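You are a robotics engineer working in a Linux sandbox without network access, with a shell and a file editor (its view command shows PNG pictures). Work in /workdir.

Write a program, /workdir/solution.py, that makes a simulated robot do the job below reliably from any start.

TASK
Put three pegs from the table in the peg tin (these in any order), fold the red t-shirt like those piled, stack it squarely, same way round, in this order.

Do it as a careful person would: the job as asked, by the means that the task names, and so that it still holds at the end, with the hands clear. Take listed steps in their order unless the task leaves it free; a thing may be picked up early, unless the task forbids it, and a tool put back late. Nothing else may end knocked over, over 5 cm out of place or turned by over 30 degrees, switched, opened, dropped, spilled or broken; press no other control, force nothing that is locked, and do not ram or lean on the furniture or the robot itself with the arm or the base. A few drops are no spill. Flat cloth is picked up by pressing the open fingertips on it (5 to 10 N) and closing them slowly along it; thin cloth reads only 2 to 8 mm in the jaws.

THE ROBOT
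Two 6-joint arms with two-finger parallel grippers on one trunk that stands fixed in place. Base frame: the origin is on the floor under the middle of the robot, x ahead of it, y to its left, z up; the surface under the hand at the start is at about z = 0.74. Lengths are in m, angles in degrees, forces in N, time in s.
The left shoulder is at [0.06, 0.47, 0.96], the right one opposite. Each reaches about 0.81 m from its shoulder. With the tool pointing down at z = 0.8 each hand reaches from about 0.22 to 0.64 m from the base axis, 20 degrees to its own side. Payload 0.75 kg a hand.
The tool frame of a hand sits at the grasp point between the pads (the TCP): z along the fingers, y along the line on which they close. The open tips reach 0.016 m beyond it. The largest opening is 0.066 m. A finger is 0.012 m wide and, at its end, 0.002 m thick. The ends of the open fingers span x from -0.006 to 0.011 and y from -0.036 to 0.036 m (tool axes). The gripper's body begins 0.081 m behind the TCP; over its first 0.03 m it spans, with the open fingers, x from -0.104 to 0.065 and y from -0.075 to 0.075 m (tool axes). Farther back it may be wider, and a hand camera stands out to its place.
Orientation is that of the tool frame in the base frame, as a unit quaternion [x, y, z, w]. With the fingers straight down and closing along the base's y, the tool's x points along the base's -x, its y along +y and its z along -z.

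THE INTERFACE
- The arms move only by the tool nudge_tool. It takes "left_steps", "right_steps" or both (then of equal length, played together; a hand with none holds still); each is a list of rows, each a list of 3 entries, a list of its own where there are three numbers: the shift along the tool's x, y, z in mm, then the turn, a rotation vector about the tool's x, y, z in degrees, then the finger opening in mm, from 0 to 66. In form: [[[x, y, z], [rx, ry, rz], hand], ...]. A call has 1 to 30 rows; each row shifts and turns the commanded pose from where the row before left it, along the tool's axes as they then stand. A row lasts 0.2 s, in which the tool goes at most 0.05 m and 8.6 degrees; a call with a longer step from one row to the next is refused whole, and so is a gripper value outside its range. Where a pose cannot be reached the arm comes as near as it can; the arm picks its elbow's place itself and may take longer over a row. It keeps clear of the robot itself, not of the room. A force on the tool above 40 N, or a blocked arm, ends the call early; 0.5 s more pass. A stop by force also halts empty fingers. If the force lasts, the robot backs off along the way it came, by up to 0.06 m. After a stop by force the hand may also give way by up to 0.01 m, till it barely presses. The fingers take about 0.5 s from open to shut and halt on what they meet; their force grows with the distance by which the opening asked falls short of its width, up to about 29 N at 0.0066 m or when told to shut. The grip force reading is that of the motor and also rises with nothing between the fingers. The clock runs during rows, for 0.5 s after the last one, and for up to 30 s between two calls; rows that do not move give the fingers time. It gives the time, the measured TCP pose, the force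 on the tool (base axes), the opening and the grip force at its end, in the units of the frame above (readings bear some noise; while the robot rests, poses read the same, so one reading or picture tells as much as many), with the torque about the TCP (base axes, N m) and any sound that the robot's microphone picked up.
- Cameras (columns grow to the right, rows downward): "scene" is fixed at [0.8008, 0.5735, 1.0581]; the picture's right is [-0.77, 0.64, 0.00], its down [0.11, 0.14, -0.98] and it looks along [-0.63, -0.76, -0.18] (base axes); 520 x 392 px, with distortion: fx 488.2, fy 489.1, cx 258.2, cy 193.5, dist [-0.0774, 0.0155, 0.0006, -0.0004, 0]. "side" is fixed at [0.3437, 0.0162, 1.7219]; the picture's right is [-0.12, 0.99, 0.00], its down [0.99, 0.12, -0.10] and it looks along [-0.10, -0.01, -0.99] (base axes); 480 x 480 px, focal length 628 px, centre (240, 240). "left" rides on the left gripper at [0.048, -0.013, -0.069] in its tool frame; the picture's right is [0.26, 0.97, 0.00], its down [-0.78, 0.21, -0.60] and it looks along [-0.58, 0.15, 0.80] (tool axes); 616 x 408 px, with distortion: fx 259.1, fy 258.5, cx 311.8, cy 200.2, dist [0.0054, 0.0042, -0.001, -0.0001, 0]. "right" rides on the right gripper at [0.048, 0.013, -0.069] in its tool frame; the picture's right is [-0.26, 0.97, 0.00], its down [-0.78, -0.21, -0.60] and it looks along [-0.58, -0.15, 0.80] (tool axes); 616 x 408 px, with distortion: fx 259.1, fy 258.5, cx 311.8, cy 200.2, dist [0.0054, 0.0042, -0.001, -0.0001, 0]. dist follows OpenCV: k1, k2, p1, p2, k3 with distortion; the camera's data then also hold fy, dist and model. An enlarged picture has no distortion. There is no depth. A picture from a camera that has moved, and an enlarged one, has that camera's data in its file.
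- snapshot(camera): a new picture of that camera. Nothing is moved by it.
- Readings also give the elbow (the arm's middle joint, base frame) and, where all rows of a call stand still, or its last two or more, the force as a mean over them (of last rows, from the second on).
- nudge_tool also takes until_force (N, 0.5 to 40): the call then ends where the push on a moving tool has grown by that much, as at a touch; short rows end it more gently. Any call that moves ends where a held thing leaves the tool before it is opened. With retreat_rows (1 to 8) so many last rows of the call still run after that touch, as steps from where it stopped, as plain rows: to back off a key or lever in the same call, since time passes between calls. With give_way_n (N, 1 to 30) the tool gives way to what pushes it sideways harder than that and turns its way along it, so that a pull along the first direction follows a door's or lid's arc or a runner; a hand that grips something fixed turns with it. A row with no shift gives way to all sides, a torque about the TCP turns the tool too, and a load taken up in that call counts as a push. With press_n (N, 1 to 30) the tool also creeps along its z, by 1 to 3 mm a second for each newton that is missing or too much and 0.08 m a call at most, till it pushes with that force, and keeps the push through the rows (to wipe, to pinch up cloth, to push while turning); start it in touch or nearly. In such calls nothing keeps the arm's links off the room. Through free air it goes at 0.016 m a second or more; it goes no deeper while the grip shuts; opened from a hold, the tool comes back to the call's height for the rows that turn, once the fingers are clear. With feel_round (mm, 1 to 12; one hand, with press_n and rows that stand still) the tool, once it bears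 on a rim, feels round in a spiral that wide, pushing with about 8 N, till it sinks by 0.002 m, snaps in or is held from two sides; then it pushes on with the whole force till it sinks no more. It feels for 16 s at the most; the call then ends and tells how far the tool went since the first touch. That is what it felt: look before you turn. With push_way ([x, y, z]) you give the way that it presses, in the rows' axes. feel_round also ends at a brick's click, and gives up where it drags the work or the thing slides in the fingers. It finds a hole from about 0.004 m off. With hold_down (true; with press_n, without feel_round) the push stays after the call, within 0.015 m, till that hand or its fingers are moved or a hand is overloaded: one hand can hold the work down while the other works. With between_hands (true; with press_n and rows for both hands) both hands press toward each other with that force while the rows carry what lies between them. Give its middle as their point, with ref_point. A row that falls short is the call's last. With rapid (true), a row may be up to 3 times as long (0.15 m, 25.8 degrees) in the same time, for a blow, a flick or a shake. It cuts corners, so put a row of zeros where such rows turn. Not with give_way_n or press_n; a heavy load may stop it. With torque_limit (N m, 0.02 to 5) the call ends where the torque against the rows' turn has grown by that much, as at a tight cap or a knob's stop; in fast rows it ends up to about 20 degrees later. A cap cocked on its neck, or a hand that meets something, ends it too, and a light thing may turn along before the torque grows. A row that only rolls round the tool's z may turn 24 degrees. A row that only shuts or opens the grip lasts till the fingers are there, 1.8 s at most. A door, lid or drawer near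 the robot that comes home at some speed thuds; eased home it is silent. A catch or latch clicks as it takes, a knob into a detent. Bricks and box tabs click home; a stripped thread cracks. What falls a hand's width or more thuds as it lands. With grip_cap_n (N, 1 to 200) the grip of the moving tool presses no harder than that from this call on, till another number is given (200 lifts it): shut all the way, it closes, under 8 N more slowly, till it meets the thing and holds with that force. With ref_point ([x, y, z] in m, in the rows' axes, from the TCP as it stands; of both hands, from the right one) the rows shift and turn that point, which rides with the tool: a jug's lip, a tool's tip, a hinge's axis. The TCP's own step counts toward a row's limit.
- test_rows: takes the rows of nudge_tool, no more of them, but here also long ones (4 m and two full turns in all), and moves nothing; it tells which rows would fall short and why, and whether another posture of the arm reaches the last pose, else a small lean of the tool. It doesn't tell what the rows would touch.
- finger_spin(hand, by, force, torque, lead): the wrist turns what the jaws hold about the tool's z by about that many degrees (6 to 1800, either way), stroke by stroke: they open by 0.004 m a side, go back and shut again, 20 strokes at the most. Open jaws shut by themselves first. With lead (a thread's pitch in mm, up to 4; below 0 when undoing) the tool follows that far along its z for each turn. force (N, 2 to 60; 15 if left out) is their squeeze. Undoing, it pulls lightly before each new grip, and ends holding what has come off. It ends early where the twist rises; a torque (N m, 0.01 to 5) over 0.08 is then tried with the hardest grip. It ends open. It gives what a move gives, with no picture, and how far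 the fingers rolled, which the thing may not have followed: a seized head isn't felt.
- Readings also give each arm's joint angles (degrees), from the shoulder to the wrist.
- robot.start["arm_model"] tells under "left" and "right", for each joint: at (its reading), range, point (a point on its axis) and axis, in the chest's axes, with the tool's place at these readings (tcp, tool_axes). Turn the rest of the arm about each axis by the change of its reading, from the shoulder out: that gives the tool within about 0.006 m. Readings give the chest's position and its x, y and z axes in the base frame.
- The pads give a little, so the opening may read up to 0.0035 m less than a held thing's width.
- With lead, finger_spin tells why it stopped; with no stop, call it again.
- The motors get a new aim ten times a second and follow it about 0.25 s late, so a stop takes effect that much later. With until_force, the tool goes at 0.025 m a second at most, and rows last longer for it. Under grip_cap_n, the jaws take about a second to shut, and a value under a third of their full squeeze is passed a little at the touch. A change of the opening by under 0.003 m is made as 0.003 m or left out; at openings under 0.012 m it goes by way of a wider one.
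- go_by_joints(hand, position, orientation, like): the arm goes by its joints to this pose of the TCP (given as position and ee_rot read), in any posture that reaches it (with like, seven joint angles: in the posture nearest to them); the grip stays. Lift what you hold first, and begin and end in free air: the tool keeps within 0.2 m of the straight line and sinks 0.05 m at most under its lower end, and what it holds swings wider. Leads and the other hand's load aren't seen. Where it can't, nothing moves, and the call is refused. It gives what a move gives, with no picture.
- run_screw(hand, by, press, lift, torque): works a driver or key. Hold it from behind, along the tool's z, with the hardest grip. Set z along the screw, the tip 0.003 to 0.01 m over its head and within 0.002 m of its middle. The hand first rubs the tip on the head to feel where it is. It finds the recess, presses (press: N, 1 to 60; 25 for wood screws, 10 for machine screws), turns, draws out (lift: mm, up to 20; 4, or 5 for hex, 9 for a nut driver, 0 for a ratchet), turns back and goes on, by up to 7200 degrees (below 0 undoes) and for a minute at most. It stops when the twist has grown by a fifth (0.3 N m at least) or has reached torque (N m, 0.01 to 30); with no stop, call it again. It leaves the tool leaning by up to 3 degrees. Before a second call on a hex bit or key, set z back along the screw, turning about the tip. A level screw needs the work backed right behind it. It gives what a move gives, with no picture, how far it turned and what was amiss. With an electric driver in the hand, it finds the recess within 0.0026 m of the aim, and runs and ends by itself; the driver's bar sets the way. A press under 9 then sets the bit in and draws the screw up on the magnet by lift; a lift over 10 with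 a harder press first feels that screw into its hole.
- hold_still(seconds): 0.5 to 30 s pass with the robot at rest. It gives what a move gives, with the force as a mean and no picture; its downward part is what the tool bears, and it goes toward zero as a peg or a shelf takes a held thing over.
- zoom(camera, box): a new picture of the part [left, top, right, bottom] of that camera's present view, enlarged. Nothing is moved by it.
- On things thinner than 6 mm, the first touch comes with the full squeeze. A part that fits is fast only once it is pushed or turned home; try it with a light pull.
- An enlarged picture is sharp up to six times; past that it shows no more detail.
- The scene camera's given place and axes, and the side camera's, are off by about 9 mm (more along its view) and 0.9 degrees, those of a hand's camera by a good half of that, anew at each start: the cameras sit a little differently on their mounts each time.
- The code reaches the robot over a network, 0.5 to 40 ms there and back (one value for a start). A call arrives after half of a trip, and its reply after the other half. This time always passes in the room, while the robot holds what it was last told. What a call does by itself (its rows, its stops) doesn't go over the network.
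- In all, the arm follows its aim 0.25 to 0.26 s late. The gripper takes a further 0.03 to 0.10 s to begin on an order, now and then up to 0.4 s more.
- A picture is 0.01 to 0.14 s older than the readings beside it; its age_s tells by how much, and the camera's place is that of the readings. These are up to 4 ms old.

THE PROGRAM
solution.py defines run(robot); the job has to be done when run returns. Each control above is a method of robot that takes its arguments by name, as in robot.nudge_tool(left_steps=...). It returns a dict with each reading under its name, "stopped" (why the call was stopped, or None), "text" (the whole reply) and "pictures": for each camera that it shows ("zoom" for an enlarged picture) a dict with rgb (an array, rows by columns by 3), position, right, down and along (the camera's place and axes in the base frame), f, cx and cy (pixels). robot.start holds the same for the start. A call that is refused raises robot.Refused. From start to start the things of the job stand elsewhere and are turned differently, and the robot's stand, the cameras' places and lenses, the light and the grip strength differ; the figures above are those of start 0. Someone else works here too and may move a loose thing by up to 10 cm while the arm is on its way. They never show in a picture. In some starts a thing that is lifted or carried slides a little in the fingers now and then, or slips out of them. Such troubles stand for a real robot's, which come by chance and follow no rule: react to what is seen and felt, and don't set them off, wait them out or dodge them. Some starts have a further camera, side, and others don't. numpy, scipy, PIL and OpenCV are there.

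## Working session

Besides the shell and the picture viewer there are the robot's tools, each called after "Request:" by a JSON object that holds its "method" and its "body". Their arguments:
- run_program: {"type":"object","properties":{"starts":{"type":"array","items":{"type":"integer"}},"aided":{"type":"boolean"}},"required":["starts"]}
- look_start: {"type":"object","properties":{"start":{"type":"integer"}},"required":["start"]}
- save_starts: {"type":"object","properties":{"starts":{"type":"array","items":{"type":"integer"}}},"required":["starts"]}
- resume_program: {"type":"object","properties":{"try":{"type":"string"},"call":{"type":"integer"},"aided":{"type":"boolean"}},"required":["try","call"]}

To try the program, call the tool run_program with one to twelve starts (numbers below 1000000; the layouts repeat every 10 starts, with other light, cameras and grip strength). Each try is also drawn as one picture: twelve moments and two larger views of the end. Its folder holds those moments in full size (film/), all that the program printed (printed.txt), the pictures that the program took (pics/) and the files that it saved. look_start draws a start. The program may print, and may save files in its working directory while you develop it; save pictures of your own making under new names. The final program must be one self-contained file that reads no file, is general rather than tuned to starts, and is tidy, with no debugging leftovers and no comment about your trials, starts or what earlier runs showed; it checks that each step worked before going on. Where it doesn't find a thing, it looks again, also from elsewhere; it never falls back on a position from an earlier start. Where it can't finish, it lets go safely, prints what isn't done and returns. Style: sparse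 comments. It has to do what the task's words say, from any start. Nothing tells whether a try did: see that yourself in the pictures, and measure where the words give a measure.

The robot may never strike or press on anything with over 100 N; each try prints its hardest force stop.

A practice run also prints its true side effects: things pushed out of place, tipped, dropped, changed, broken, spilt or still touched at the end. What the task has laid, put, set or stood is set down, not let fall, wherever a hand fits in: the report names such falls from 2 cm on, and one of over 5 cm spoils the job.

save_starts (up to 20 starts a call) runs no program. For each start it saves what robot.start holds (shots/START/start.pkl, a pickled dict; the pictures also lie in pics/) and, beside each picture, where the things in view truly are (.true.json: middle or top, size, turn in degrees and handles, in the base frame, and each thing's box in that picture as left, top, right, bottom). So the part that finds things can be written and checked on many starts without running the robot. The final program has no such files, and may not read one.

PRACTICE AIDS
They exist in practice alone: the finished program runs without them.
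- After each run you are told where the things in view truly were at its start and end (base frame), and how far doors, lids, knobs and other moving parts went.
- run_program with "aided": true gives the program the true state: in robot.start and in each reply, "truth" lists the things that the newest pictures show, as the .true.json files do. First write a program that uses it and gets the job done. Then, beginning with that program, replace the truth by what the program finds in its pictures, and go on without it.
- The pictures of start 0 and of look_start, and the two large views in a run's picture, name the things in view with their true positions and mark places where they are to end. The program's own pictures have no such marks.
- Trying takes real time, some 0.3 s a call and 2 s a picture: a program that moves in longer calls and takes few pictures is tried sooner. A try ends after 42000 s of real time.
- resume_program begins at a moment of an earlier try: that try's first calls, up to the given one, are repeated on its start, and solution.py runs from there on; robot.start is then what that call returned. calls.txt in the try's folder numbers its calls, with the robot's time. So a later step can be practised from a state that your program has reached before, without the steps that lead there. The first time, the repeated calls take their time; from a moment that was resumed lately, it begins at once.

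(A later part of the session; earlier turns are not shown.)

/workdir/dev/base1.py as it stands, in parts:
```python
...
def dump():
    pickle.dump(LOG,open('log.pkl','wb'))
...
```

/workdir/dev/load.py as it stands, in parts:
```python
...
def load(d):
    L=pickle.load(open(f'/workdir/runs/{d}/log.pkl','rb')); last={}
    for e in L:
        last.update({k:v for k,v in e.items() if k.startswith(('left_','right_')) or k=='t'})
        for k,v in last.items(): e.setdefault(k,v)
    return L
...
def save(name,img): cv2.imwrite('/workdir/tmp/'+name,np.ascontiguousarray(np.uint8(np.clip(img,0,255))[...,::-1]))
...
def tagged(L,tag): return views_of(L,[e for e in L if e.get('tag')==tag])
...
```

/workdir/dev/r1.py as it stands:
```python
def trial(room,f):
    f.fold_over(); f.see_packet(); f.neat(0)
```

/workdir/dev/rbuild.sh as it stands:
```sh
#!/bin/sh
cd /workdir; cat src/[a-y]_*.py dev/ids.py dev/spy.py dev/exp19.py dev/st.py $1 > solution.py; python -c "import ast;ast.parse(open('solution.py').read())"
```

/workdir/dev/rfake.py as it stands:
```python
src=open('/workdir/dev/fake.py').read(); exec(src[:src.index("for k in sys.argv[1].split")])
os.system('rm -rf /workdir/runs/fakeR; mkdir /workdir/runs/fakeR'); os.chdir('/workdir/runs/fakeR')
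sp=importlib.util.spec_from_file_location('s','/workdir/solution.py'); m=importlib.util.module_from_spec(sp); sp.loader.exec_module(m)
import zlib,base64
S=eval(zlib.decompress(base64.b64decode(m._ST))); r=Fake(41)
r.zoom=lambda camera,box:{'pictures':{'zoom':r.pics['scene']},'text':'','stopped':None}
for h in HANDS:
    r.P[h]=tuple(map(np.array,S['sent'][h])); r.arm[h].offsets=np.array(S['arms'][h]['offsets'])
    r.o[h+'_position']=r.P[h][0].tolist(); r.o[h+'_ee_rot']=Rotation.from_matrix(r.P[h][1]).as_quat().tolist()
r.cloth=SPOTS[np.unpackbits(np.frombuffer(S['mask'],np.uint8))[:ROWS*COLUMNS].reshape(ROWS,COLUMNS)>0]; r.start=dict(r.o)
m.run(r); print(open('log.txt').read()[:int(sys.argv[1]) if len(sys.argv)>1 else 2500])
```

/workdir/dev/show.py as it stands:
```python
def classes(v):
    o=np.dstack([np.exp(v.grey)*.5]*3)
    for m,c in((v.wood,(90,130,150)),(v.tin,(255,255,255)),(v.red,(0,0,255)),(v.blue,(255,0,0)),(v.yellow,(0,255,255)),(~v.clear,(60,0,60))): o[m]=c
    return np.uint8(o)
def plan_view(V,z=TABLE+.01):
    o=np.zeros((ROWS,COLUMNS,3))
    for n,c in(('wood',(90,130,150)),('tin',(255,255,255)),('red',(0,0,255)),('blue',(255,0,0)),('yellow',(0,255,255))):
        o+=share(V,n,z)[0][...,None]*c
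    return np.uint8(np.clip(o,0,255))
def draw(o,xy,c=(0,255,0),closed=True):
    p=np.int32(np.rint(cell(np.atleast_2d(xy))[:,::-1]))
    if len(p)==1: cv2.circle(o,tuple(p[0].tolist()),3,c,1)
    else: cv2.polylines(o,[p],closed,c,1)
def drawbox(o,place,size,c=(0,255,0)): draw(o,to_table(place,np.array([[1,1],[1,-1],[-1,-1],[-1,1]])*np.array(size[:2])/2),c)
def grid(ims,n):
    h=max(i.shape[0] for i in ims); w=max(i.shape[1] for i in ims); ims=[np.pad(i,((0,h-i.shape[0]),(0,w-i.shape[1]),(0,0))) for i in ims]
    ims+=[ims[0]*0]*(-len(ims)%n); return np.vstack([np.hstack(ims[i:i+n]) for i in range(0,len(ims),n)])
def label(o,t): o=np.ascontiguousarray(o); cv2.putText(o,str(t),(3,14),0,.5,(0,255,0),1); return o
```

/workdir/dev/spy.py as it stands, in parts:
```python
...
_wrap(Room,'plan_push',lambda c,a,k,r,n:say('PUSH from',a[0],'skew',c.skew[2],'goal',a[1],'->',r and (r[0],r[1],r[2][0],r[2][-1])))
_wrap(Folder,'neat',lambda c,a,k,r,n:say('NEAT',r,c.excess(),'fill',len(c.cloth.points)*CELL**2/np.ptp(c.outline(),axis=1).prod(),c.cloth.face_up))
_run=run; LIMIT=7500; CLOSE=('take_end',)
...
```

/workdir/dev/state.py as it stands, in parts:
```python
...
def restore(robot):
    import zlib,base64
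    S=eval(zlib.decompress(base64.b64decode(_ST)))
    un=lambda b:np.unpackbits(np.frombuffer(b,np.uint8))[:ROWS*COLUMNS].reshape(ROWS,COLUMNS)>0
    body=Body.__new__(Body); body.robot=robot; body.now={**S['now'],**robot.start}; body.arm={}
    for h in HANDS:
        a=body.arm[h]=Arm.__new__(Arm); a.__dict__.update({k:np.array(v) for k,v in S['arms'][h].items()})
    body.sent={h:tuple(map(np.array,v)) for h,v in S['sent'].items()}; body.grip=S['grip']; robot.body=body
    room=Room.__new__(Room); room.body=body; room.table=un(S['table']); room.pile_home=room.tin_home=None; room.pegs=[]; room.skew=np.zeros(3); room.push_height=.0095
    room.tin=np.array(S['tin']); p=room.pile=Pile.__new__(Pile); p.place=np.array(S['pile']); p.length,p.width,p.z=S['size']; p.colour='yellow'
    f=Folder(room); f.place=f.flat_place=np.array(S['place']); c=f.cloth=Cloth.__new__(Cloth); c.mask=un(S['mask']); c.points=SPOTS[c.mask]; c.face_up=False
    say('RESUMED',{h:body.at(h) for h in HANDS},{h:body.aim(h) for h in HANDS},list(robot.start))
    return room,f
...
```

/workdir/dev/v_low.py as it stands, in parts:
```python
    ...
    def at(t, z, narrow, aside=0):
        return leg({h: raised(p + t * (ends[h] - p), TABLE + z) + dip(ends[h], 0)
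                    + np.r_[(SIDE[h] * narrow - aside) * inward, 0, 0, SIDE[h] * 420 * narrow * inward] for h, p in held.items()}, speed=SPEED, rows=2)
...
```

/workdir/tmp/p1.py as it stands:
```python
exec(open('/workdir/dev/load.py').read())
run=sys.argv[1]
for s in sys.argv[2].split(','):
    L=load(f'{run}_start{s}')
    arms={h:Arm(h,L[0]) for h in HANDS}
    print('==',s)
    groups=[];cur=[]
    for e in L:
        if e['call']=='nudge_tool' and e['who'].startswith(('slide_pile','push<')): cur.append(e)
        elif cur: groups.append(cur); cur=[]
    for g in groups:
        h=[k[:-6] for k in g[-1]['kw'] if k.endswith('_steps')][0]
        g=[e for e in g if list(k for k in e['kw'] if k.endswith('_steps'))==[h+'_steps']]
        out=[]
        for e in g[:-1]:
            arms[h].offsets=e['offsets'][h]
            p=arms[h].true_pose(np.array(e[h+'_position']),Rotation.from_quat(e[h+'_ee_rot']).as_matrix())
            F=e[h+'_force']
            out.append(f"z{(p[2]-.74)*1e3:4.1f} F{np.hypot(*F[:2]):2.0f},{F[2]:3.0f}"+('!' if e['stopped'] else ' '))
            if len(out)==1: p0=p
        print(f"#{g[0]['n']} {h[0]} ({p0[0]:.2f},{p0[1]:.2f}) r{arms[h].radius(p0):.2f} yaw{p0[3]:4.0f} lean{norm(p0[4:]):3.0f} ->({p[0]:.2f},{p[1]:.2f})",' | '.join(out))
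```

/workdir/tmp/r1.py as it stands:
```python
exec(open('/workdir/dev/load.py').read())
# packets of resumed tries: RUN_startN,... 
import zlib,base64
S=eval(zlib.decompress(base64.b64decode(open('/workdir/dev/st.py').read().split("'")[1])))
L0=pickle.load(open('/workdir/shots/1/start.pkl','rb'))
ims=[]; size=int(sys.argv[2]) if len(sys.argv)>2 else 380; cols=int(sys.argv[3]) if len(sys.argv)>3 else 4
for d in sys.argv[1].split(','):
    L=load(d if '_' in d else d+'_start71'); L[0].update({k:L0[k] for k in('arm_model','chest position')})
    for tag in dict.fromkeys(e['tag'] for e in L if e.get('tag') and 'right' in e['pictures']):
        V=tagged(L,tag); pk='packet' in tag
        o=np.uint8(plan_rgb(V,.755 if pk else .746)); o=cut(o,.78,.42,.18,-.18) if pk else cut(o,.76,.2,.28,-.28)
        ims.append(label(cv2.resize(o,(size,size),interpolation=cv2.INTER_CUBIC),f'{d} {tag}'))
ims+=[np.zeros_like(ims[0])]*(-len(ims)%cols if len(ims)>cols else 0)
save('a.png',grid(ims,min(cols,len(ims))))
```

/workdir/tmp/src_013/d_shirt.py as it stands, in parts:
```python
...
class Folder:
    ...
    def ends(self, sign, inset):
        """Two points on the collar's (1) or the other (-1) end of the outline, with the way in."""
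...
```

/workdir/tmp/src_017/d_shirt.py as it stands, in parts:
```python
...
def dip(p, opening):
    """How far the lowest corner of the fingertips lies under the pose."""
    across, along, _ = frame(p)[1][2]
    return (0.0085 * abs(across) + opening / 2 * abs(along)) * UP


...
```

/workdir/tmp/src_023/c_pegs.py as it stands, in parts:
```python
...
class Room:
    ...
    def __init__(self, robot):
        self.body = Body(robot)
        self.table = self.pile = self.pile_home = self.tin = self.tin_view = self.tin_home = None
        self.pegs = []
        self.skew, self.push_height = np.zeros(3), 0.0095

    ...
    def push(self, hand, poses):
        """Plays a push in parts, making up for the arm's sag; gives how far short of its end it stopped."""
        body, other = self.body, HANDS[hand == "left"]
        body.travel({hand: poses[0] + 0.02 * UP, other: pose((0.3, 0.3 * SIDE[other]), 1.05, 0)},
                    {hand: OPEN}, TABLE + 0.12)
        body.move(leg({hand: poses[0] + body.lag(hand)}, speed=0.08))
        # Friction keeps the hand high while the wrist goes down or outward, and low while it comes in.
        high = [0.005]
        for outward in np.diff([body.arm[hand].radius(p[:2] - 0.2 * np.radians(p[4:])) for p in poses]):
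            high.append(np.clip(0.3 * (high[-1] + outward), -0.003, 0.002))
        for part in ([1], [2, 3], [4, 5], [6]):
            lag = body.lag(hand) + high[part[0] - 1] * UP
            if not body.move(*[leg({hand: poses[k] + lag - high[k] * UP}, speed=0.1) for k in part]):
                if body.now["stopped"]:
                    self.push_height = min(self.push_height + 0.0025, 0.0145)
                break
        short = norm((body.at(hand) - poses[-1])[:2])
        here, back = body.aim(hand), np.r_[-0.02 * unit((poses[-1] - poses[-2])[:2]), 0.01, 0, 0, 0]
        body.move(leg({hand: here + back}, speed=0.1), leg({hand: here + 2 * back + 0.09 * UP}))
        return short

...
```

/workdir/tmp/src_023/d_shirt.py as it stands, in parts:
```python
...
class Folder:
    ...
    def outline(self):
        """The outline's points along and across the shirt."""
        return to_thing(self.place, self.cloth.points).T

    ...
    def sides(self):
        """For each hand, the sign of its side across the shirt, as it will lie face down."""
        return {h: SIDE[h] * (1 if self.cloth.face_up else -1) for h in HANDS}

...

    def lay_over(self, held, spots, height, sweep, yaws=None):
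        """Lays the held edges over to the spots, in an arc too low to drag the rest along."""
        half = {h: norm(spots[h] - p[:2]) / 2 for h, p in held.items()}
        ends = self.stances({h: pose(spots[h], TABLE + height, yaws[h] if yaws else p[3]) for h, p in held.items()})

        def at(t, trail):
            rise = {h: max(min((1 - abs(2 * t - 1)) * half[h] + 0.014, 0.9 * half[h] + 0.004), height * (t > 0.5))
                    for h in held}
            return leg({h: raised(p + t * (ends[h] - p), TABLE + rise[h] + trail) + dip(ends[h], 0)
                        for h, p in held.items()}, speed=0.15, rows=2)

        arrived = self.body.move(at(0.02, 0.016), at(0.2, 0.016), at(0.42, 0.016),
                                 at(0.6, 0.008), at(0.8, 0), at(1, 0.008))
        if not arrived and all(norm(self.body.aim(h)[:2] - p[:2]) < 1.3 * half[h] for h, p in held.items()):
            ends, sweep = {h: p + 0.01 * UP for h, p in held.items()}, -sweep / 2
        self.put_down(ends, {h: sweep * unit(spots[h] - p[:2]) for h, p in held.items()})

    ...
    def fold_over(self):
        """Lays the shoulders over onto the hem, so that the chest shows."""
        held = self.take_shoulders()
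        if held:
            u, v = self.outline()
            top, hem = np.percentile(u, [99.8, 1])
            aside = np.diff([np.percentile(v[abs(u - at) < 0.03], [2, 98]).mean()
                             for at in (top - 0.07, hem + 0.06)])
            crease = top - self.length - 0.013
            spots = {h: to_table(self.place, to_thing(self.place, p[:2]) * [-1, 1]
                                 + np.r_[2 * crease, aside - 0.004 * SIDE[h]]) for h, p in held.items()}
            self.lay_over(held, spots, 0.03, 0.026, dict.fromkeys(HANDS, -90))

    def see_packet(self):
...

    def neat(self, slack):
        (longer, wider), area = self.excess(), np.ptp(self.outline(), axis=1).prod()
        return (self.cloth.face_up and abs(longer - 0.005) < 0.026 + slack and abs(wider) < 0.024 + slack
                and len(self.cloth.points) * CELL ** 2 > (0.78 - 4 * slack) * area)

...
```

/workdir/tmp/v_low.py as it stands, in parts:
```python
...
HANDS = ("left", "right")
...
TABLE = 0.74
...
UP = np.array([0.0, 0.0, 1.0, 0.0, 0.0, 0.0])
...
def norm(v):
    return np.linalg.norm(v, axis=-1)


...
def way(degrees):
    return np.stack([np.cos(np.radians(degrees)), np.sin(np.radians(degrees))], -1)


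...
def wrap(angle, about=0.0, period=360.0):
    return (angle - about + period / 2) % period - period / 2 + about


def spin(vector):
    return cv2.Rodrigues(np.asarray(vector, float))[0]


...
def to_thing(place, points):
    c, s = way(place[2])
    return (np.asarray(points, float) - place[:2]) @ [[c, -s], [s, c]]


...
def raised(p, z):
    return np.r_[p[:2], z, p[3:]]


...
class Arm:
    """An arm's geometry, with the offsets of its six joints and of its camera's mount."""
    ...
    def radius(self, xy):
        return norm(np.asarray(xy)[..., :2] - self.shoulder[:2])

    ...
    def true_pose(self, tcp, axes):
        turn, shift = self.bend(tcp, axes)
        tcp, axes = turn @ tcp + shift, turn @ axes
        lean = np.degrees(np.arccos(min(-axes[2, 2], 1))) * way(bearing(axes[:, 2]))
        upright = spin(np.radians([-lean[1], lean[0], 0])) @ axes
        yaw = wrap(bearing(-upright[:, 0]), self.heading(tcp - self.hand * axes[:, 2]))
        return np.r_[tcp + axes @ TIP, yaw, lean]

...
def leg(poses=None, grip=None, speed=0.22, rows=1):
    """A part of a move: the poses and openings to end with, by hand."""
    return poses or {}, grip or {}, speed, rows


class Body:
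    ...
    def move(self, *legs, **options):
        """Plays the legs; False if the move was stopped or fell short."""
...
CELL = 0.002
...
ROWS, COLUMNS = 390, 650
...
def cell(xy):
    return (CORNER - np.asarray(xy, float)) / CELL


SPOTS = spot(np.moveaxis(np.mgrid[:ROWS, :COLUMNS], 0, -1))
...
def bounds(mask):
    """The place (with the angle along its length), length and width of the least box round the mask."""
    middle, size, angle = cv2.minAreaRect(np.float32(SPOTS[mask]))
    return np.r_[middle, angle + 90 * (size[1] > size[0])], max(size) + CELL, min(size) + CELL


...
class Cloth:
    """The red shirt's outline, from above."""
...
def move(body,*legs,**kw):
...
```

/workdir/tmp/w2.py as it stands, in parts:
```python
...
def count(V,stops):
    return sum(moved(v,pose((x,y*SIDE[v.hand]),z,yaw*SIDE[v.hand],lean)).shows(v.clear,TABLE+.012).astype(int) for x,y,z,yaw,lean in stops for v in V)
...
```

View /workdir/tmp/a.png

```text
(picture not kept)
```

```bash
cd /workdir; timeout 500 python tmp/p1.py 023 64,65,66,67,68,69,70,71,72,73,74,75 | cut -c1-190; sed -n 440,456p runs/023_start70/log.txt | cut -c1-260
```

```text
== 64
#229 r (0.61,-0.40) r0.56 yaw 169 lean 11 ->(0.43,-0.36) z 8.6 F14,  1  | z 9.2 F12, -3  | z13.1 F 9, -2  | z12.4 F 7, -4  | z10.1 F 7, -2 
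#242 r (0.28,-0.46) r0.22 yaw  79 lean 23 ->(0.32,-0.30) z 9.0 F 2,  2  | z 9.4 F 3, -4  | z13.3 F 7,  8  | z13.2 F14, 18  | z13.2 F15, 22 
#255 r (0.33,-0.32) r0.31 yaw  82 lean 23 ->(0.36,-0.10) z 8.6 F 2,  2  | z10.2 F 6,  2  | z 8.6 F 5,  2  | z 9.0 F 6,  2  | z 9.9 F 6,  2 
#286 l (0.32,0.11) r0.44 yaw -85 lean 23 ->(0.34,-0.13) z10.0 F 2,  3  | z 8.2 F 7,  2  | z 9.7 F 7,  2  | z 8.3 F10,  2  | z 9.1 F12,  2 
#299 r (0.28,-0.26) r0.30 yaw  28 lean 11 ->(0.34,-0.21) z 9.5 F 1,  3  | z10.8 F 5,  2  | z 8.8 F 5,  2  | z 8.5 F 6,  2  | z 9.6 F 6,  1 
#312 r (0.43,-0.08) r0.54 yaw -70 lean 22 ->(0.50,-0.28) z 9.1 F 3,  1  | z 3.7 F11, -2  | z 8.4 F11, -3  | z10.6 F10, -3  | z 9.2 F11, -4 
== 65
#268 r (0.42,-0.54) r0.37 yaw 105 lean 23 ->(0.36,-0.28) z 8.7 F 2,  2  | z11.6 F 5, -4  | z11.2 F 4, -3  | z10.4 F 4, -3  | z11.1 F 2,  1 
#281 r (0.35,-0.30) r0.34 yaw  97 lean 23 ->(0.33,-0.08) z 8.4 F 1,  3  | z 9.6 F 5,  2  | z 8.4 F 5,  3  | z11.4 F 6,  2  | z 7.8 F 6,  1 
#312 l (0.36,0.13) r0.46 yaw-100 lean 22 ->(0.33,-0.14) z 8.9 F 1,  3  | z11.3 F 6,  3  | z 6.9 F 8,  3  | z 6.5 F10,  2  | z 8.1 F13,  2 
#325 r (0.34,-0.12) r0.44 yaw -80 lean 22 ->(0.37,-0.32) z10.8 F 1,  1  | z 4.5 F 7, -2  | z11.5 F 5, -4  | z11.1 F 6, -3  | z 8.4 F 5, -4 
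== 66
#236 r (0.49,-0.66) r0.47 yaw 101 lean 23 ->(0.41,-0.28) z 8.4 F 1,  2  | z 8.9 F 7, -2  | z12.6 F 5, -3  | z10.6 F 3, -3  | z 9.3 F 4, -1 
#249 r (0.40,-0.31) r0.38 yaw 109 lean 22 ->(0.33,-0.09) z 7.9 F 2,  2  | z 7.8 F 4, -4  | z 8.8 F 2, -2  | z11.8 F 4,  3  | z 8.6 F 5,  2 
#280 l (0.34,0.12) r0.45 yaw -91 lean 29 ->(0.35,-0.15) z 9.8 F 1,  2  | z 8.1 F 6,  2  | z 8.8 F 8,  1  | z11.9 F10,  4  | z13.3 F15,  6 
#293 r (0.35,-0.13) r0.45 yaw -71 lean 22 ->(0.41,-0.29) z10.0 F 2,  2  | z 6.4 F 7, -4  | z10.5 F 7, -3  | z 9.7 F 7, -4  | z 9.4 F 6, -3 
#306 r (0.41,-0.26) r0.40 yaw -76 lean 22 ->(0.45,-0.44) z10.6 F 2,  2  | z 9.0 F 6, -4  | z 8.4 F 6, -4  | z 8.8 F 5, -3  | z 8.1 F 6, -4 
== 67
#226 r (0.38,-0.50) r0.32 yaw 102 lean 23 ->(0.34,-0.27) z 9.8 F 1,  2  | z12.6 F 4, -3  | z14.6 F 5,  2  | z13.2 F 7, 10  | z12.2 F12, 19 
#239 r (0.52,-0.20) r0.53 yaw 170 lean 16 ->(0.45,-0.19) z10.1 F 1,  2  | z 3.3 F10, -3  | z10.3 F10, -3  | z 9.8 F10, -4  | z 9.6 F 9, -4 
#252 r (0.31,-0.29) r0.30 yaw  80 lean 17 ->(0.35,-0.07) z 9.7 F 1,  2  | z10.2 F 5,  2  | z11.0 F 5,  3  | z 7.3 F 6,  1  | z 9.1 F 6,  2 
#283 l (0.36,0.15) r0.44 yaw -92 lean 23 ->(0.34,-0.10) z 9.2 F 1,  3  | z 7.7 F 7,  1  | z 8.2 F 7,  2  | z 7.4 F11,  2  | z 9.1 F13,  2 
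#296 r (0.34,-0.08) r0.48 yaw -89 lean 21 ->(0.34,-0.29) z10.5 F 1,  2  | z 5.2 F 7, -4  | z12.3 F 7, -2  | z10.2 F 5, -3  | z11.6 F 6, -3 
== 68
#223 r (0.49,-0.52) r0.44 yaw 109 lean 23 ->(0.41,-0.27) z 9.5 F 1,  2  | z 8.9 F 7, -3  | z14.6 F 7, -2  | z14.4 F 5,  2  | z13.8 F 5,  5 
#236 r (0.41,-0.29) r0.40 yaw 110 lean 23 ->(0.35,-0.11) z 9.3 F 1,  2  | z 6.5 F 6, -4  | z10.0 F 4, -3  | z14.5 F 5,  3  | z14.7 F 7,  9 
#267 l (0.35,0.11) r0.46 yaw -87 lean 22 ->(0.36,-0.12) z 9.0 F 2,  2  | z 7.8 F 8,  3  | z 8.4 F 9,  1  | z 8.9 F12,  2  | z 7.9 F15,  2 
#280 r (0.37,-0.10) r0.48 yaw -75 lean 21 ->(0.43,-0.30) z 9.4 F 1,  2  | z 4.4 F 9, -3  | z11.7 F 7, -2  | z13.5 F 8,  2  | z14.0 F 9,  7 
== 69
#92 r (0.34,-0.23) r0.37 yaw -73 lean 22 ->(0.36,-0.29) z 8.3 F 2,  3  | z 8.7 F 4, -3  | z 9.7 F 6, -4  | z10.3 F 6, -4  | z 9.7 F 4, -3 
#254 r (0.42,-0.50) r0.36 yaw 108 lean 23 ->(0.36,-0.27) z 7.9 F 1,  2  | z14.5 F 4, -4  | z15.5 F 5,  5  | z14.6 F 9, 14  | z12.7 F11, 19 
#267 r (0.53,-0.19) r0.55 yaw 170 lean 15 ->(0.44,-0.18) z10.3 F 2,  2  | z 1.9 F12, -4  | z10.8 F12, -3  | z10.2 F10, -4  | z10.1 F10, -3 
#280 r (0.31,-0.28) r0.31 yaw  81 lean 23 ->(0.35,-0.09) z 6.6 F 2,  3  | z11.3 F 5,  1  | z 9.8 F 5,  2  | z 8.5 F 5,  2  | z 7.3 F 6,  2 
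#311 l (0.32,0.12) r0.44 yaw -87 lean 23 ->(0.33,-0.06) z11.6 F 2,  2  | z 8.4 F 6,  2  | z 9.5 F 6,  1  | z 8.8 F 7,  2  | z 8.8 F 8,  1 
#324 r (0.32,-0.04) r0.50 yaw -84 lean 22 ->(0.34,-0.24) z 9.7 F 3,  2  | z 6.3 F 9, -4  | z11.5 F 8, -4  | z11.7 F 6, -4  | z13.1 F 7,  0 
== 70
#268 r (0.39,-0.56) r0.34 yaw  92 lean 23 ->(0.39,-0.31) z 6.8 F 4,  2  | z13.6 F 5, -4  | z14.5 F 2,  2  | z13.9 F 9, 14  | z13.7 F 2, -1!
#281 r (0.39,-0.33) r0.36 yaw 100 lean 22 ->(0.35,-0.10) z11.8 F 2,  2  | z10.1 F 2,  0  | z16.3 F 6,  6  | z16.0 F10, 14  | z14.9 F10, 14 
#312 l (0.38,0.11) r0.48 yaw -89 lean 35 ->(0.39,-0.13) z13.8 F 1,  3  | z14.3 F 8,  5  | z17.9 F11, 10  | z19.5 F14, 13  | z20.6 F15, 16 
#325 r (0.42,-0.10) r0.51 yaw -92 lean 22 ->(0.41,-0.31) z11.9 F 2,  3  | z 8.3 F 9, -4  | z18.4 F 9, -0  | z23.7 F10, 10  | z24.6 F20, 30 
== 71
#250 r (0.44,-0.58) r0.39 yaw  87 lean 22 ->(0.44,-0.29) z 9.1 F 1,  2  | z 8.4 F 6, -4  | z 9.1 F 1, -1  | z14.5 F 6,  5  | z13.8 F 7,  8 
#263 r (0.45,-0.32) r0.42 yaw 112 lean 22 ->(0.43,-0.23) z 9.5 F 2,  2  | z 6.2 F 5, -2  | z 7.0 F 2, -1  | z14.4 F 6,  1  | z14.4 F 6,  7 
#276 r (0.41,-0.27) r0.40 yaw 116 lean 22 ->(0.32,-0.10) z 8.8 F 1,  2  | z 8.9 F 5, -4  | z 8.3 F 5, -3  | z 9.5 F 4,  2  | z10.7 F 6,  3 
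#307 l (0.33,0.11) r0.45 yaw -89 lean 29 ->(0.34,-0.16) z 8.4 F 2,  2  | z 8.2 F 5,  3  | z13.0 F 9,  5  | z14.5 F12,  8  | z13.1 F14,  9 
#320 r (0.35,-0.13) r0.45 yaw -69 lean 22 ->(0.44,-0.34) z10.0 F 1,  3  | z 7.3 F 8, -3  | z14.2 F 7, -0  | z16.9 F 9,  6  | z17.6 F11, 15 
== 72
#246 r (0.42,-0.61) r0.38 yaw 118 lean 22 ->(0.32,-0.44) z 8.6 F 1,  1  | z11.0 F 5, -3  | z11.4 F 5, -3  | z11.1 F 4, -3  | z 9.9 F 4, -4 
#259 r (0.35,-0.46) r0.29 yaw  94 lean 23 ->(0.33,-0.23) z 8.8 F 2,  2  | z12.6 F 4, -3  | z14.7 F12, 19  | z12.4 F13, 18  | z12.2 F13, 19 
#272 r (0.39,-0.01) r0.56 yaw-101 lean  5 ->(0.34,-0.27) z10.1 F 2,  2  | z 5.7 F 9, -2  | z12.4 F 7, -3  | z11.6 F 5, -3  | z11.0 F 5, -4 
#285 r (0.34,-0.25) r0.35 yaw -89 lean 21 ->(0.32,-0.40) z 8.3 F 1,  2  | z10.3 F 5, -4  | z11.0 F 5, -3  | z 8.2 F 4, -4  | z10.3 F 4, -3 
#304 r (0.42,-0.60) r0.39 yaw 112 lean 23 ->(0.33,-0.31) z 7.3 F 2,  1  | z 9.8 F 5, -4  | z15.0 F 6,  1  | z15.6 F 6,  6  | z14.4 F 8, 17 
#317 r (0.51,-0.23) r0.51 yaw 169 lean 21 ->(0.45,-0.23) z 8.2 F 1,  3  | z 4.3 F11, -4  | z 8.5 F11, -4  | z11.4 F10, -2  | z 9.8 F10, -3 
#330 r (0.32,-0.32) r0.30 yaw  80 lean 23 ->(0.36,-0.11) z10.4 F 1,  2  | z10.4 F 5,  1  | z10.3 F 4,  1  | z 8.8 F 5,  2  | z 9.6 F 6,  2 
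#361 l (0.35,0.11) r0.46 yaw -88 lean 35 ->(0.35,-0.14) z 9.7 F 2,  3  | z 7.2 F 6,  3  | z 8.4 F 7,  2  | z 7.5 F10,  3  | z 9.2 F14,  3 
#374 r (0.35,-0.12) r0.46 yaw -93 lean 21 ->(0.34,-0.25) z 9.4 F 1,  3  | z 6.8 F 7, -3  | z 9.9 F 7, -3  | z11.2 F 6, -4  | z10.9 F 6, -3 
#387 r (0.32,-0.23) r0.35 yaw -89 lean 21 ->(0.31,-0.40) z 7.7 F 1,  1  | z 9.5 F 5, -3  | z10.5 F 5, -4  | z 9.0 F 4, -4  | z 9.9 F 4, -3 
== 73
#220 r (0.43,-0.52) r0.37 yaw  85 lean 23 ->(0.45,-0.31) z 9.7 F 1,  3  | z 8.5 F 2,  0  | z12.6 F 6,  4  | z12.7 F 4,  2  | z10.9 F 7,  9 
#233 r (0.43,-0.34) r0.40 yaw 109 lean 22 ->(0.37,-0.13) z11.3 F 2,  2  | z 6.4 F 6, -4  | z 7.6 F 5, -3  | z11.9 F 6,  1  | z13.2 F 8,  8 
#264 l (0.35,0.08) r0.48 yaw -83 lean 23 ->(0.37,-0.12) z 9.0 F 2,  2  | z 7.6 F 8,  2  | z11.1 F 9,  2  | z 6.9 F12,  2  | z 9.4 F15,  1 
#277 r (0.39,-0.09) r0.50 yaw -75 lean 22 ->(0.45,-0.29) z11.1 F 2,  3  | z 2.3 F10, -3  | z14.2 F10, -1  | z17.0 F 9,  5  | z17.9 F11, 12 
== 74
#238 r (0.61,-0.40) r0.55 yaw 169 lean 11 ->(0.42,-0.37) z 7.9 F14,  2  | z10.0 F11, -3  | z13.7 F 8, -2  | z 9.4 F 6, -4  | z11.7 F 5, -3 
#251 r (0.27,-0.46) r0.22 yaw  75 lean 23 ->(0.32,-0.31) z 8.3 F 2,  2  | z 8.9 F 3, -1  | z10.6 F 5,  2  | z 8.9 F 5,  2  | z 9.8 F 5,  2 
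#264 r (0.32,-0.33) r0.29 yaw  83 lean 22 ->(0.35,-0.12) z 9.5 F 1,  2  | z 8.9 F 4,  2  | z10.7 F 5,  2  | z 8.7 F 5,  1  | z 9.6 F 6,  1 
#295 l (0.30,0.09) r0.45 yaw -85 lean 23 ->(0.32,-0.12) z 9.6 F 2,  3  | z 7.4 F 7,  2  | z 8.6 F 8,  2  | z 7.0 F 9,  2  | z 9.8 F11,  2 
#308 r (0.35,-0.08) r0.48 yaw -62 lean 22 ->(0.45,-0.27) z10.2 F 1,  2  | z 5.2 F 9, -2  | z 8.7 F 9, -5  | z11.3 F 8, -3  | z 9.0 F 9, -4 
#321 r (0.30,-0.35) r0.27 yaw   5 lean 11 ->(0.37,-0.33) z 9.5 F 2,  2  | z 9.9 F 7,  4  | z 9.6 F 5,  3  | z10.2 F 5,  2  | z 9.1 F 6,  2 
== 75
#253 r (0.42,-0.54) r0.37 yaw 105 lean 23 ->(0.37,-0.30) z 6.0 F 2,  2  | z12.4 F 3, -4  | z16.3 F 5,  2  | z17.3 F10, 13  | z17.4 F 2,  0!
#266 r (0.39,-0.32) r0.36 yaw 100 lean 22 ->(0.36,-0.16) z11.0 F 2,  2  | z11.1 F 4,  2  | z11.4 F 5,  2  | z10.0 F 5,  2  | z12.9 F 5,  2 
#279 r (0.34,-0.19) r0.40 yaw 100 lean 22 ->(0.32,-0.08) z10.6 F 1,  2  | z10.8 F 4,  1  | z13.2 F 6,  3  | z12.9 F 6,  5  | z12.7 F 8,  8 
#310 l (0.35,0.13) r0.45 yaw -92 lean 23 ->(0.35,-0.13) z12.0 F 2,  2  | z13.2 F 7,  5  | z16.0 F11,  8  | z17.9 F12, 11  | z19.1 F14, 13 
#323 r (0.35,-0.12) r0.46 yaw -84 lean 23 ->(0.38,-0.31) z10.8 F 7,  3  | z11.0 F 7, -3  | z15.3 F 7, -2  | z19.1 F 7,  4  | z18.5 F10, 14 
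#267 push<slide_pile<fetch_pile<stack rows 14 t 353.1 real 5328  
     l [0.3, 0.3, 1.05] [-0.0, -0.0, -0.0] e [1.0, -2.0, 1.0] F [2.9, -3.4, 0.9] w 65.8 
     r [0.391, -0.565, 0.77] [92.0, -1.0, 22.0] e [1.0, 6.0, 2.0] F [0.9, -1.0, 1.7] w 66.0
#268 push<slide_pile<fetch_pile<stack rows 2 t 354.2 real 5333  
     r [0.39, -0.571, 0.747] [92.0, -1.0, 22.0] e [-2.0, 10.0, -0.0] F [-2.4, 3.0, 2.1] w 66.0
#269 push<slide_pile<fetch_pile<stack rows 3 t 355.6 real 5341  
     r [0.392, -0.513, 0.758] [93.0, -1.0, 22.0] e [-1.0, 3.0, -4.0] F [4.4, -2.5, -3.7] w 66.0
#270 push<slide_pile<fetch_pile<stack rows 6 t 357.3 real 5355  
     r [0.39, -0.423, 0.753] [96.0, -2.0, 22.0] e [3.0, 0.0, 1.0] F [1.1, -2.0, 1.6] w 66.0
#271 push<slide_pile<fetch_pile<stack rows 6 t 359.0 real 5368  
     r [0.379, -0.336, 0.745] [99.0, -3.0, 22.0] e [12.0, -12.0, 9.0] F [-0.7, -8.7, 14.4] w 65.8
#272 push<slide_pile<fetch_pile<stack rows 3 t 360.3 real 5378 FAILED stopped in row 3 (right hand): the force on the tool passed its limit at 40 N (the readings are from after the stop); the commanded pose is now the measured one 
     r [0.366, -0.283, 0.739] [100.0, -4.0, 22.0] e [21.0, -26.0, 15.0] F [-0.4, 1.5, -0.9] w 66.0
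#273 push<slide_pile<fetch_pile<stack rows 5 t 361.9 real 5384  
     r [0.391, -0.348, 0.864] [97.0, -0.0, 23.0] e [-4.0, 1.0, -7.0] F [-1.1, 0.2, -3.4] w 66.0
#274 look_at<seek_pile<slide_pile<fetch_pile rows 13 t 365.0 real 5397  
     l [0.323, 0.17, 1.04] [-85.0, 0.0, 0.0] e [-1.0, 2.0, 0.0] F [-4.0, 5.1, -3.5] w 65.8 
```

```bash
cd /workdir && cat > tmp/p2.py <<'EOF'
exec(open('/workdir/dev/load.py').read())
import glob,os
rows=[]
for d in sorted(glob.glob('runs/02[23]_start*')):
    L=load(os.path.basename(d))
    arms={h:Arm(h,L[0]) for h in HANDS}
    sent={h:(np.array(L[0][h+'_position']),Rotation.from_quat(L[0][h+'_ee_rot']).as_matrix()) for h in HANDS}
    k=0; hist=[]
    for e in L[1:]:
        if e['call']!='nudge_tool': k=0; hist=[]; continue
        for h in HANDS:
            st=e['kw'].get(h+'_steps')
            if not st: continue
            path=[sent[h]]
            for sh,tu,w in st:
                p,R=path[-1]; path.append((p+R@np.array(sh)/1000,R@spin(np.radians(tu))))
            sent[h]=path[-1]
            rd=(np.array(e[h+'_position']),Rotation.from_quat(e[h+'_ee_rot']).as_matrix())
            bad=e['stopped'] or 'out of reach' in e['text']
            if bad: sent[h]=rd
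            if e['who'].startswith('push<') and not bad and len(e['kw'])==1:
                a=arms[h]; a.offsets=e['offsets'][h]
                P=a.true_pose(*rd); G=a.true_pose(*path[-1]); P0=a.true_pose(*path[0])
                if P[2]>.78: continue
                w=lambda p:a.radius(p[:2]-.2*np.radians(p[4:]))
                rows.append((int(d[-2:]),k,(P[2]-G[2])*1e3,(P[2]-.74)*1e3,(w(G)-w(P0))*1e3,w(G),(G[2]-P0[2])*1e3,e[h+'_force'][2],hist[-1] if hist else 0,h=='left',(G[2]-.74)*1e3))
                hist.append((P[2]-G[2])*1e3); k+=1
np.save('tmp/p2.npy',np.array(rows,float))
EOF
timeout 500 python tmp/p2.py; cat > tmp/p3.py <<'EOF'
import numpy as np
np.set_printoptions(suppress=True,precision=2,linewidth=160)
R=np.load('tmp/p2.npy'); S,K,E,Z,DR,W,DZ,FZ,EP,LEFT,C=R.T
print('after descent e by radius'); 
for a,b in((0,.3),(.3,.38),(.38,.46),(.46,.54),(.54,.7)):
    m=(K==0)&(W>=a)&(W<b)
    if m.sum(): print(a,b,m.sum(),np.percentile(E[m],[10,50,90]))
free=(FZ<3.5)&(Z>1.5)
for name,sel in(('first',K==1),('later',K>1)):
  for nm,dd in(('in',DR<-5),('flat',abs(DR)<=5),('out',DR>5)):
    for a,b in((0,.3),(.3,.38),(.38,.46),(.46,.54),(.54,.7)):
        m=sel&dd&free&(W>=a)&(W<b)
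        if m.sum()>1: print(name,nm,a,b,m.sum(),np.percentile(E[m],[10,50,90]))
for name,sel in(('first',K==1),('later',K>1)):
    m=sel&free; s=np.clip(DR/10,-1,1)
    for cols,nm in(([np.ones_like(W),W-.4,s,s*(W-.4)],'abs'),([np.ones_like(W),W-.4,s,s*(W-.4),EP],'+prev')):
        A=np.array(cols).T[m]; c=np.linalg.lstsq(A,E[m],rcond=None)[0]; r=E[m]-A@c; print(name,nm,m.sum(),c,'sd',r.std().round(2),np.percentile(r,[1,5,95,99]))
EOF
python tmp/p3.py
```

```text
after descent e by radius
0 0.3 10 [4.68 5.66 8.35]
0.3 0.38 17 [1.98 5.39 7.69]
0.38 0.46 25 [1.06 5.25 7.24]
0.46 0.54 10 [-0.4   5.51  7.46]
0.54 0.7 11 [-0.35  5.34  6.93]
first in 0.3 0.38 14 [-4.31 -3.23 -0.64]
first in 0.38 0.46 11 [-6.32 -3.33 -1.36]
first in 0.46 0.54 13 [-9.23 -5.89 -4.14]
first in 0.54 0.7 6 [-8.82 -8.59 -6.44]
first flat 0.3 0.38 3 [-1.71  0.6   1.24]
first out 0 0.3 7 [2.5  3.32 6.52]
first out 0.3 0.38 3 [-0.27  2.57  2.57]
first out 0.38 0.46 10 [0.18 2.42 3.73]
later in 0 0.3 7 [-1.42 -0.87  1.  ]
later in 0.3 0.38 16 [-3.3  -0.89  1.27]
later in 0.38 0.46 29 [-4.53 -2.27 -0.01]
later in 0.46 0.54 19 [-7.57 -5.48 -3.88]
later in 0.54 0.7 2 [-7.31 -6.95 -6.6 ]
later flat 0.3 0.38 8 [-4.17 -0.95  1.17]
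later flat 0.38 0.46 11 [-5.99 -2.9  -1.32]
later out 0 0.3 4 [2.72 3.07 3.44]
later out 0.3 0.38 17 [0.9  3.88 5.68]
later out 0.38 0.46 26 [-0.6   2.75  4.63]
later out 0.46 0.54 11 [-1.08  0.98  3.18]
later out 0.54 0.7 13 [-3.37 -1.27  1.42]
first abs 70 [ -0.79 -19.18   3.1    8.2 ] sd 1.74 [-3.76 -2.81  2.73  3.45]
first +prev 70 [ -3.64 -20.33   2.53   9.71   0.55] sd 1.17 [-2.4  -1.66  2.25  2.87]
later abs 163 [ -0.46 -21.33   2.42   3.74] sd 2.06 [-5.22 -3.61  3.12  4.72]
later +prev 163 [  0.33 -11.75   0.67  -0.15   0.56] sd 1.66 [-3.49 -2.52  3.23  4.54]
```

```bash
cd /workdir && for r in 024 026; do grep -A2 -E "^#[0-9]+ (lay_over|put_down)" runs/${r}_start71/log.txt | cut -c1-150; done; python - <<'EOF'
p='/workdir/src/c_pegs.py'; s=open(p).read()
old=s[s.index("        # Friction keeps the hand high"):s.index("        short = norm((body.at(hand) - poses[-1])")]
new='''        # Friction keeps the hand high while the wrist goes down or outward, and low while it comes in.
        reach = np.array([body.arm[hand].radius(p[:2] - 0.2 * np.radians(p[4:])) for p in poses])
        high = np.r_[0.005, 0.0027 * np.clip(np.diff(reach) / 0.008, -1, 1) - 0.02 * (reach[1:] - 0.43)]
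        for part in ([1], [2, 3], [4, 5], [6]):
            lag = body.lag(hand)
            lag[2] = 0.55 * max(lag[2] + high[part[0] - 1], -0.003)
            if not body.move(*[leg({hand: poses[k] + lag - high[k] * UP}, speed=0.1) for k in part]):
                if body.now["stopped"] and body.at(hand)[2] < TABLE + 0.008:
                    self.push_height = min(self.push_height + 0.0025, 0.0135)
                break
'''
s=s.replace(old,new).replace("np.zeros(3), 0.0095","np.zeros(3), 0.0085"); open(p,'w').write(s)
EOF
sed -i 's/room.push_height=.0095/room.push_height=.0085/' dev/st.py dev/state.py
```

```text
#4 lay_over<fold_over<trial<<module> rows 22 t 300.5 real 2243  
     l [0.668, 0.088, 0.782] [-90.0, 27.0, -33.0] e [-6.0, -5.0, 2.0] F [-10.8, 4.3, 3.5] w 3.6 
     r [0.677, -0.05, 0.782] [-90.0, 43.0, 29.0] e [-0.0, 3.0, -1.0] F [-8.6, -5.8, 2.8] w 3.9
#5 put_down<lay_over<fold_over<trial rows 1 t 301.3 real 2266  
     l [0.674, 0.092, 0.772] [-90.0, 27.0, -33.0] e [-5.0, -6.0, 3.0] F [-10.5, 5.3, 3.1] w 3.6 
     r [0.677, -0.053, 0.775] [-90.0, 43.0, 29.0] e [-1.0, 5.0, 2.0] F [-8.3, -4.7, 3.1] w 3.9
#4 lay_over<fold_over<trial<<module> rows 22 t 300.3 real 369  
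     l [0.668, 0.088, 0.782] [-90.0, 27.0, -33.0] e [-6.0, -6.0, 3.0] F [-11.0, 5.9, 2.4] w 3.6 
     r [0.677, -0.05, 0.782] [-90.0, 43.0, 29.0] e [-3.0, 4.0, -1.0] F [-10.5, -5.9, 2.3] w 4.2
#6 put_down<lay_over<fold_over<trial rows 1 t 301.1 real 416  
     l [0.674, 0.094, 0.772] [-90.0, 27.0, -33.0] e [-7.0, -8.0, 3.0] F [-11.0, 4.6, 2.2] w 3.6 
     r [0.68, -0.054, 0.775] [-90.0, 43.0, 29.0] e [-3.0, 5.0, -1.0] F [-11.0, -5.6, 3.7] w 4.2
```

```bash
cd /workdir && cat > tmp/n1.py <<'EOF'
exec(open('/workdir/dev/load.py').read())
import os
L0=pickle.load(open('/workdir/shots/1/start.pkl','rb')); out={}
for d in sorted(glob.glob('runs/02[1-8]_start*')):
    d=os.path.basename(d); L=load(d)
    if 'arm_model' not in L[0]: L[0].update({k:L0[k] for k in('arm_model','chest position')})
    for tag in dict.fromkeys(e['tag'] for e in L if 'see_packet' in e.get('tag','') and 'right' in e['pictures']):
        c=Cloth(tagged(L,tag),SPOTS[...,0]>.2,TABLE+.012,.7); out[d+' '+tag]=(c.points,c.face_up)
pickle.dump(out,open('tmp/n1.pkl','wb'))
EOF
timeout 550 python tmp/n1.py; cat > tmp/n2.py <<'EOF'
exec(open('/workdir/dev/load.py').read())
for k,(pts,up) in pickle.load(open('tmp/n1.pkl','rb')).items():
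    m=np.zeros((ROWS,COLUMNS),bool); i=np.rint(cell(pts)).astype(int); m[i[:,0],i[:,1]]=1
    place=bounds(m)[0]; place[2]=wrap(place[2],180,90); u,v=to_thing(place,pts).T
    at=u.max()-np.arange(.01,.18,.01); b=[]
    for side in(1,-1):
        e=np.array([(side*v[abs(u-a)<.005]).max(initial=0) for a in at]); b.append(e.max()-np.percentile(e,25))
    print(k,up,'size',np.round([np.ptp(u)*1e3,np.ptp(v)*1e3]),'fill %.2f'%(len(pts)*CELL**2/np.ptp(u)/np.ptp(v)),'bulge r,l',np.round(np.array(b)*1e3),'ang %.0f'%place[2])
EOF
python tmp/n2.py
```

```text
021_start52 12.see_packet True size [223. 180.] fill 0.93 bulge r,l [1. 3.] ang 185
021_start53 10.see_packet True size [232. 266.] fill 0.78 bulge r,l [40.  5.] ang 176
021_start54 10.see_packet True size [229. 193.] fill 0.87 bulge r,l [13.  2.] ang 186
021_start55 10.see_packet True size [240. 178.] fill 0.84 bulge r,l [2. 6.] ang 180
021_start56 10.see_packet True size [224. 187.] fill 0.88 bulge r,l [8. 6.] ang 185
021_start57 10.see_packet True size [234. 184.] fill 0.83 bulge r,l [10.  4.] ang 180
021_start58 10.see_packet True size [226. 184.] fill 0.92 bulge r,l [4. 4.] ang 180
021_start59 11.see_packet True size [240. 190.] fill 0.81 bulge r,l [13.  7.] ang 183
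021_start60 10.see_packet True size [232. 180.] fill 0.88 bulge r,l [2. 6.] ang 180
021_start61 10.see_packet True size [236. 192.] fill 0.84 bulge r,l [ 2. 12.] ang 180
021_start62 10.see_packet True size [226. 192.] fill 0.90 bulge r,l [8. 4.] ang 180
021_start62 22.see_packet True size [227. 188.] fill 0.88 bulge r,l [9. 4.] ang 176
021_start63 10.see_packet True size [226. 187.] fill 0.92 bulge r,l [5. 4.] ang 181
022_start40 9.see_packet True size [240. 188.] fill 0.87 bulge r,l [4. 1.] ang 188
022_start41 10.see_packet True size [216. 179.] fill 0.93 bulge r,l [3. 3.] ang 184
022_start42 10.see_packet True size [226. 192.] fill 0.88 bulge r,l [18.  2.] ang 180
022_start43 10.see_packet True size [232. 188.] fill 0.86 bulge r,l [6. 2.] ang 180
022_start45 10.see_packet True size [232. 201.] fill 0.85 bulge r,l [10.  6.] ang 187
022_start47 10.see_packet False size [407. 189.] fill 0.75 bulge r,l [74. 24.] ang 177
022_start47 11.see_packet False size [393. 193.] fill 0.74 bulge r,l [85. 35.] ang 176
022_start48 10.see_packet True size [229. 182.] fill 0.92 bulge r,l [6. 2.] ang 182
022_start50 10.see_packet True size [227. 185.] fill 0.86 bulge r,l [10.  5.] ang 183
022_start51 10.see_packet True size [229. 196.] fill 0.89 bulge r,l [3. 7.] ang 181
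023_start64 10.see_packet True size [245. 170.] fill 0.85 bulge r,l [2. 3.] ang 182
023_start65 12.see_packet True size [224. 183.] fill 0.88 bulge r,l [6. 7.] ang 175
023_start66 10.see_packet True size [222. 184.] fill 0.90 bulge r,l [8. 2.] ang 180
023_start67 10.see_packet True size [226. 176.] fill 0.91 bulge r,l [4. 2.] ang 180
023_start68 10.see_packet True size [236. 178.] fill 0.87 bulge r,l [5. 3.] ang 183
023_start69 10.see_packet True size [240. 177.] fill 0.88 bulge r,l [5. 3.] ang 182
023_start70 13.see_packet True size [238. 206.] fill 0.87 bulge r,l [10.  6.] ang 180
023_start71 10.see_packet True size [232. 203.] fill 0.79 bulge r,l [26.  3.] ang 183
023_start72 10.see_packet True size [220. 203.] fill 0.87 bulge r,l [16.  8.] ang 182
023_start73 10.see_packet True size [231. 181.] fill 0.85 bulge r,l [5. 5.] ang 187
023_start74 10.see_packet True size [231. 185.] fill 0.84 bulge r,l [5. 4.] ang 189
023_start75 11.see_packet True size [222. 190.] fill 0.87 bulge r,l [ 6. 14.] ang 180
024_start71 1.see_packet True size [240. 190.] fill 0.79 bulge r,l [20.  2.] ang 180
025_start71 1.see_packet True size [239. 187.] fill 0.82 bulge r,l [15.  3.] ang 184
026_start71 1.see_packet True size [232. 177.] fill 0.84 bulge r,l [7. 5.] ang 185
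027_start71 1.see_packet True size [215. 177.] fill 0.87 bulge r,l [5. 4.] ang 183
028_start71 1.see_packet True size [228. 178.] fill 0.83 bulge r,l [8. 4.] ang 184
```

```bash
cd /workdir && python - <<'EOF'
p='/workdir/src/d_shirt.py'; s=open(p).read()
def rep(a,b):
    global s
    assert s.count(a)==1,a; s=s.replace(a,b)
rep("def lay_over(self, held, spots, height, sweep, yaws=None):","def lay_over(self, held, spots, height, sweep, yaws=None, swerves=None):")
rep("        def at(t, trail):\n","        def at(t, trail, swerve=0.0):\n")
rep("""            return leg({h: raised(p + t * (ends[h] - p), TABLE + rise[h] + trail) + dip(ends[h], 0)
                        for h, p in held.items()}, speed=0.15, rows=2)

        arrived = self.body.move(at(0.02, 0.016), at(0.2, 0.016), at(0.42, 0.016),
                                 at(0.6, 0.008), at(0.8, 0), at(1, 0.008))
""","""            return leg({h: raised(p + t * (ends[h] - p), TABLE + rise[h] + trail) + dip(ends[h], 0)
                        + swerve * (swerves[h] if swerves else 0) for h, p in held.items()}, speed=0.15, rows=2)

        arrived = self.body.move(at(0.02, 0.016), at(0.2, 0.016), at(0.42, 0.016, 0.6),
                                 at(0.6, 0.008, 1), at(0.8, 0, 0.65), at(1, 0.008, -0.08))
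""")
rep("""            self.lay_over(held, spots, 0.03, 0.026, dict.fromkeys(HANDS, -90))
""","""            # The sleeves hang straight under the hands, so these come in while the sleeves touch down.
            leftward = way(self.place[2] - 90)
            self.lay_over(held, spots, 0.03, 0.026, dict.fromkeys(HANDS, -90),
                          {h: np.r_[shift * leftward, 0, 0, 400 * shift * leftward]
                           for h, shift in (("left", -0.016), ("right", 0.03))})
""")
rep('''    def neat(self, slack):
''','''    def bulge(self):
        """How far anything stands out from the folded shirt's sides."""
        u, v = self.outline()
        bands = [v[abs(u - u.max() + back) < 0.005] for back in np.arange(0.01, 0.18, 0.01)]
        edges = np.array([(band.max(initial=0), -band.min(initial=0)) for band in bands])
        return (edges.max(0) - np.percentile(edges, 25, 0)).max()

    def neat(self, slack):
''')
rep("""                and len(self.cloth.points) * CELL ** 2 > (0.78 - 4 * slack) * area)""","""                and len(self.cloth.points) * CELL ** 2 > (0.78 - 4 * slack) * area and self.bulge() < 0.0195 + slack)""")
open(p,'w').write(s)
EOF
awk 'length>116{print FILENAME": "FNR": "length}' src/*.py; sed -i "s/c.cloth.face_up))\$/c.cloth.face_up,'bulge',c.bulge()))/" dev/spy.py; bash dev/rbuild.sh dev/r1.py; timeout 300 python dev/rfake.py 100000 | grep -E -A2 "GAP|REACH|Trace|Error|NEAT|^#. lay_over" | cut -c1-200
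```

```text
src/d_shirt.py: 547: 117
#4 lay_over<fold_over<trial<<module> rows 22 t 11.8 real 1  
     l [0.668, 0.089, 0.782] [-90.0, 27.0, -32.0] e [0.0, 0.0, 0.0] F [0.0, 0.0, 0.5] w 3.0 
     r [0.677, -0.052, 0.782] [-90.0, 43.0, 28.0] e [0.0, 0.0, -0.0] F [0.7, 1.2, -0.3] w 3.0
--
NEAT False [-0.005, -0.027] fill 0.922 True bulge 0.004
```

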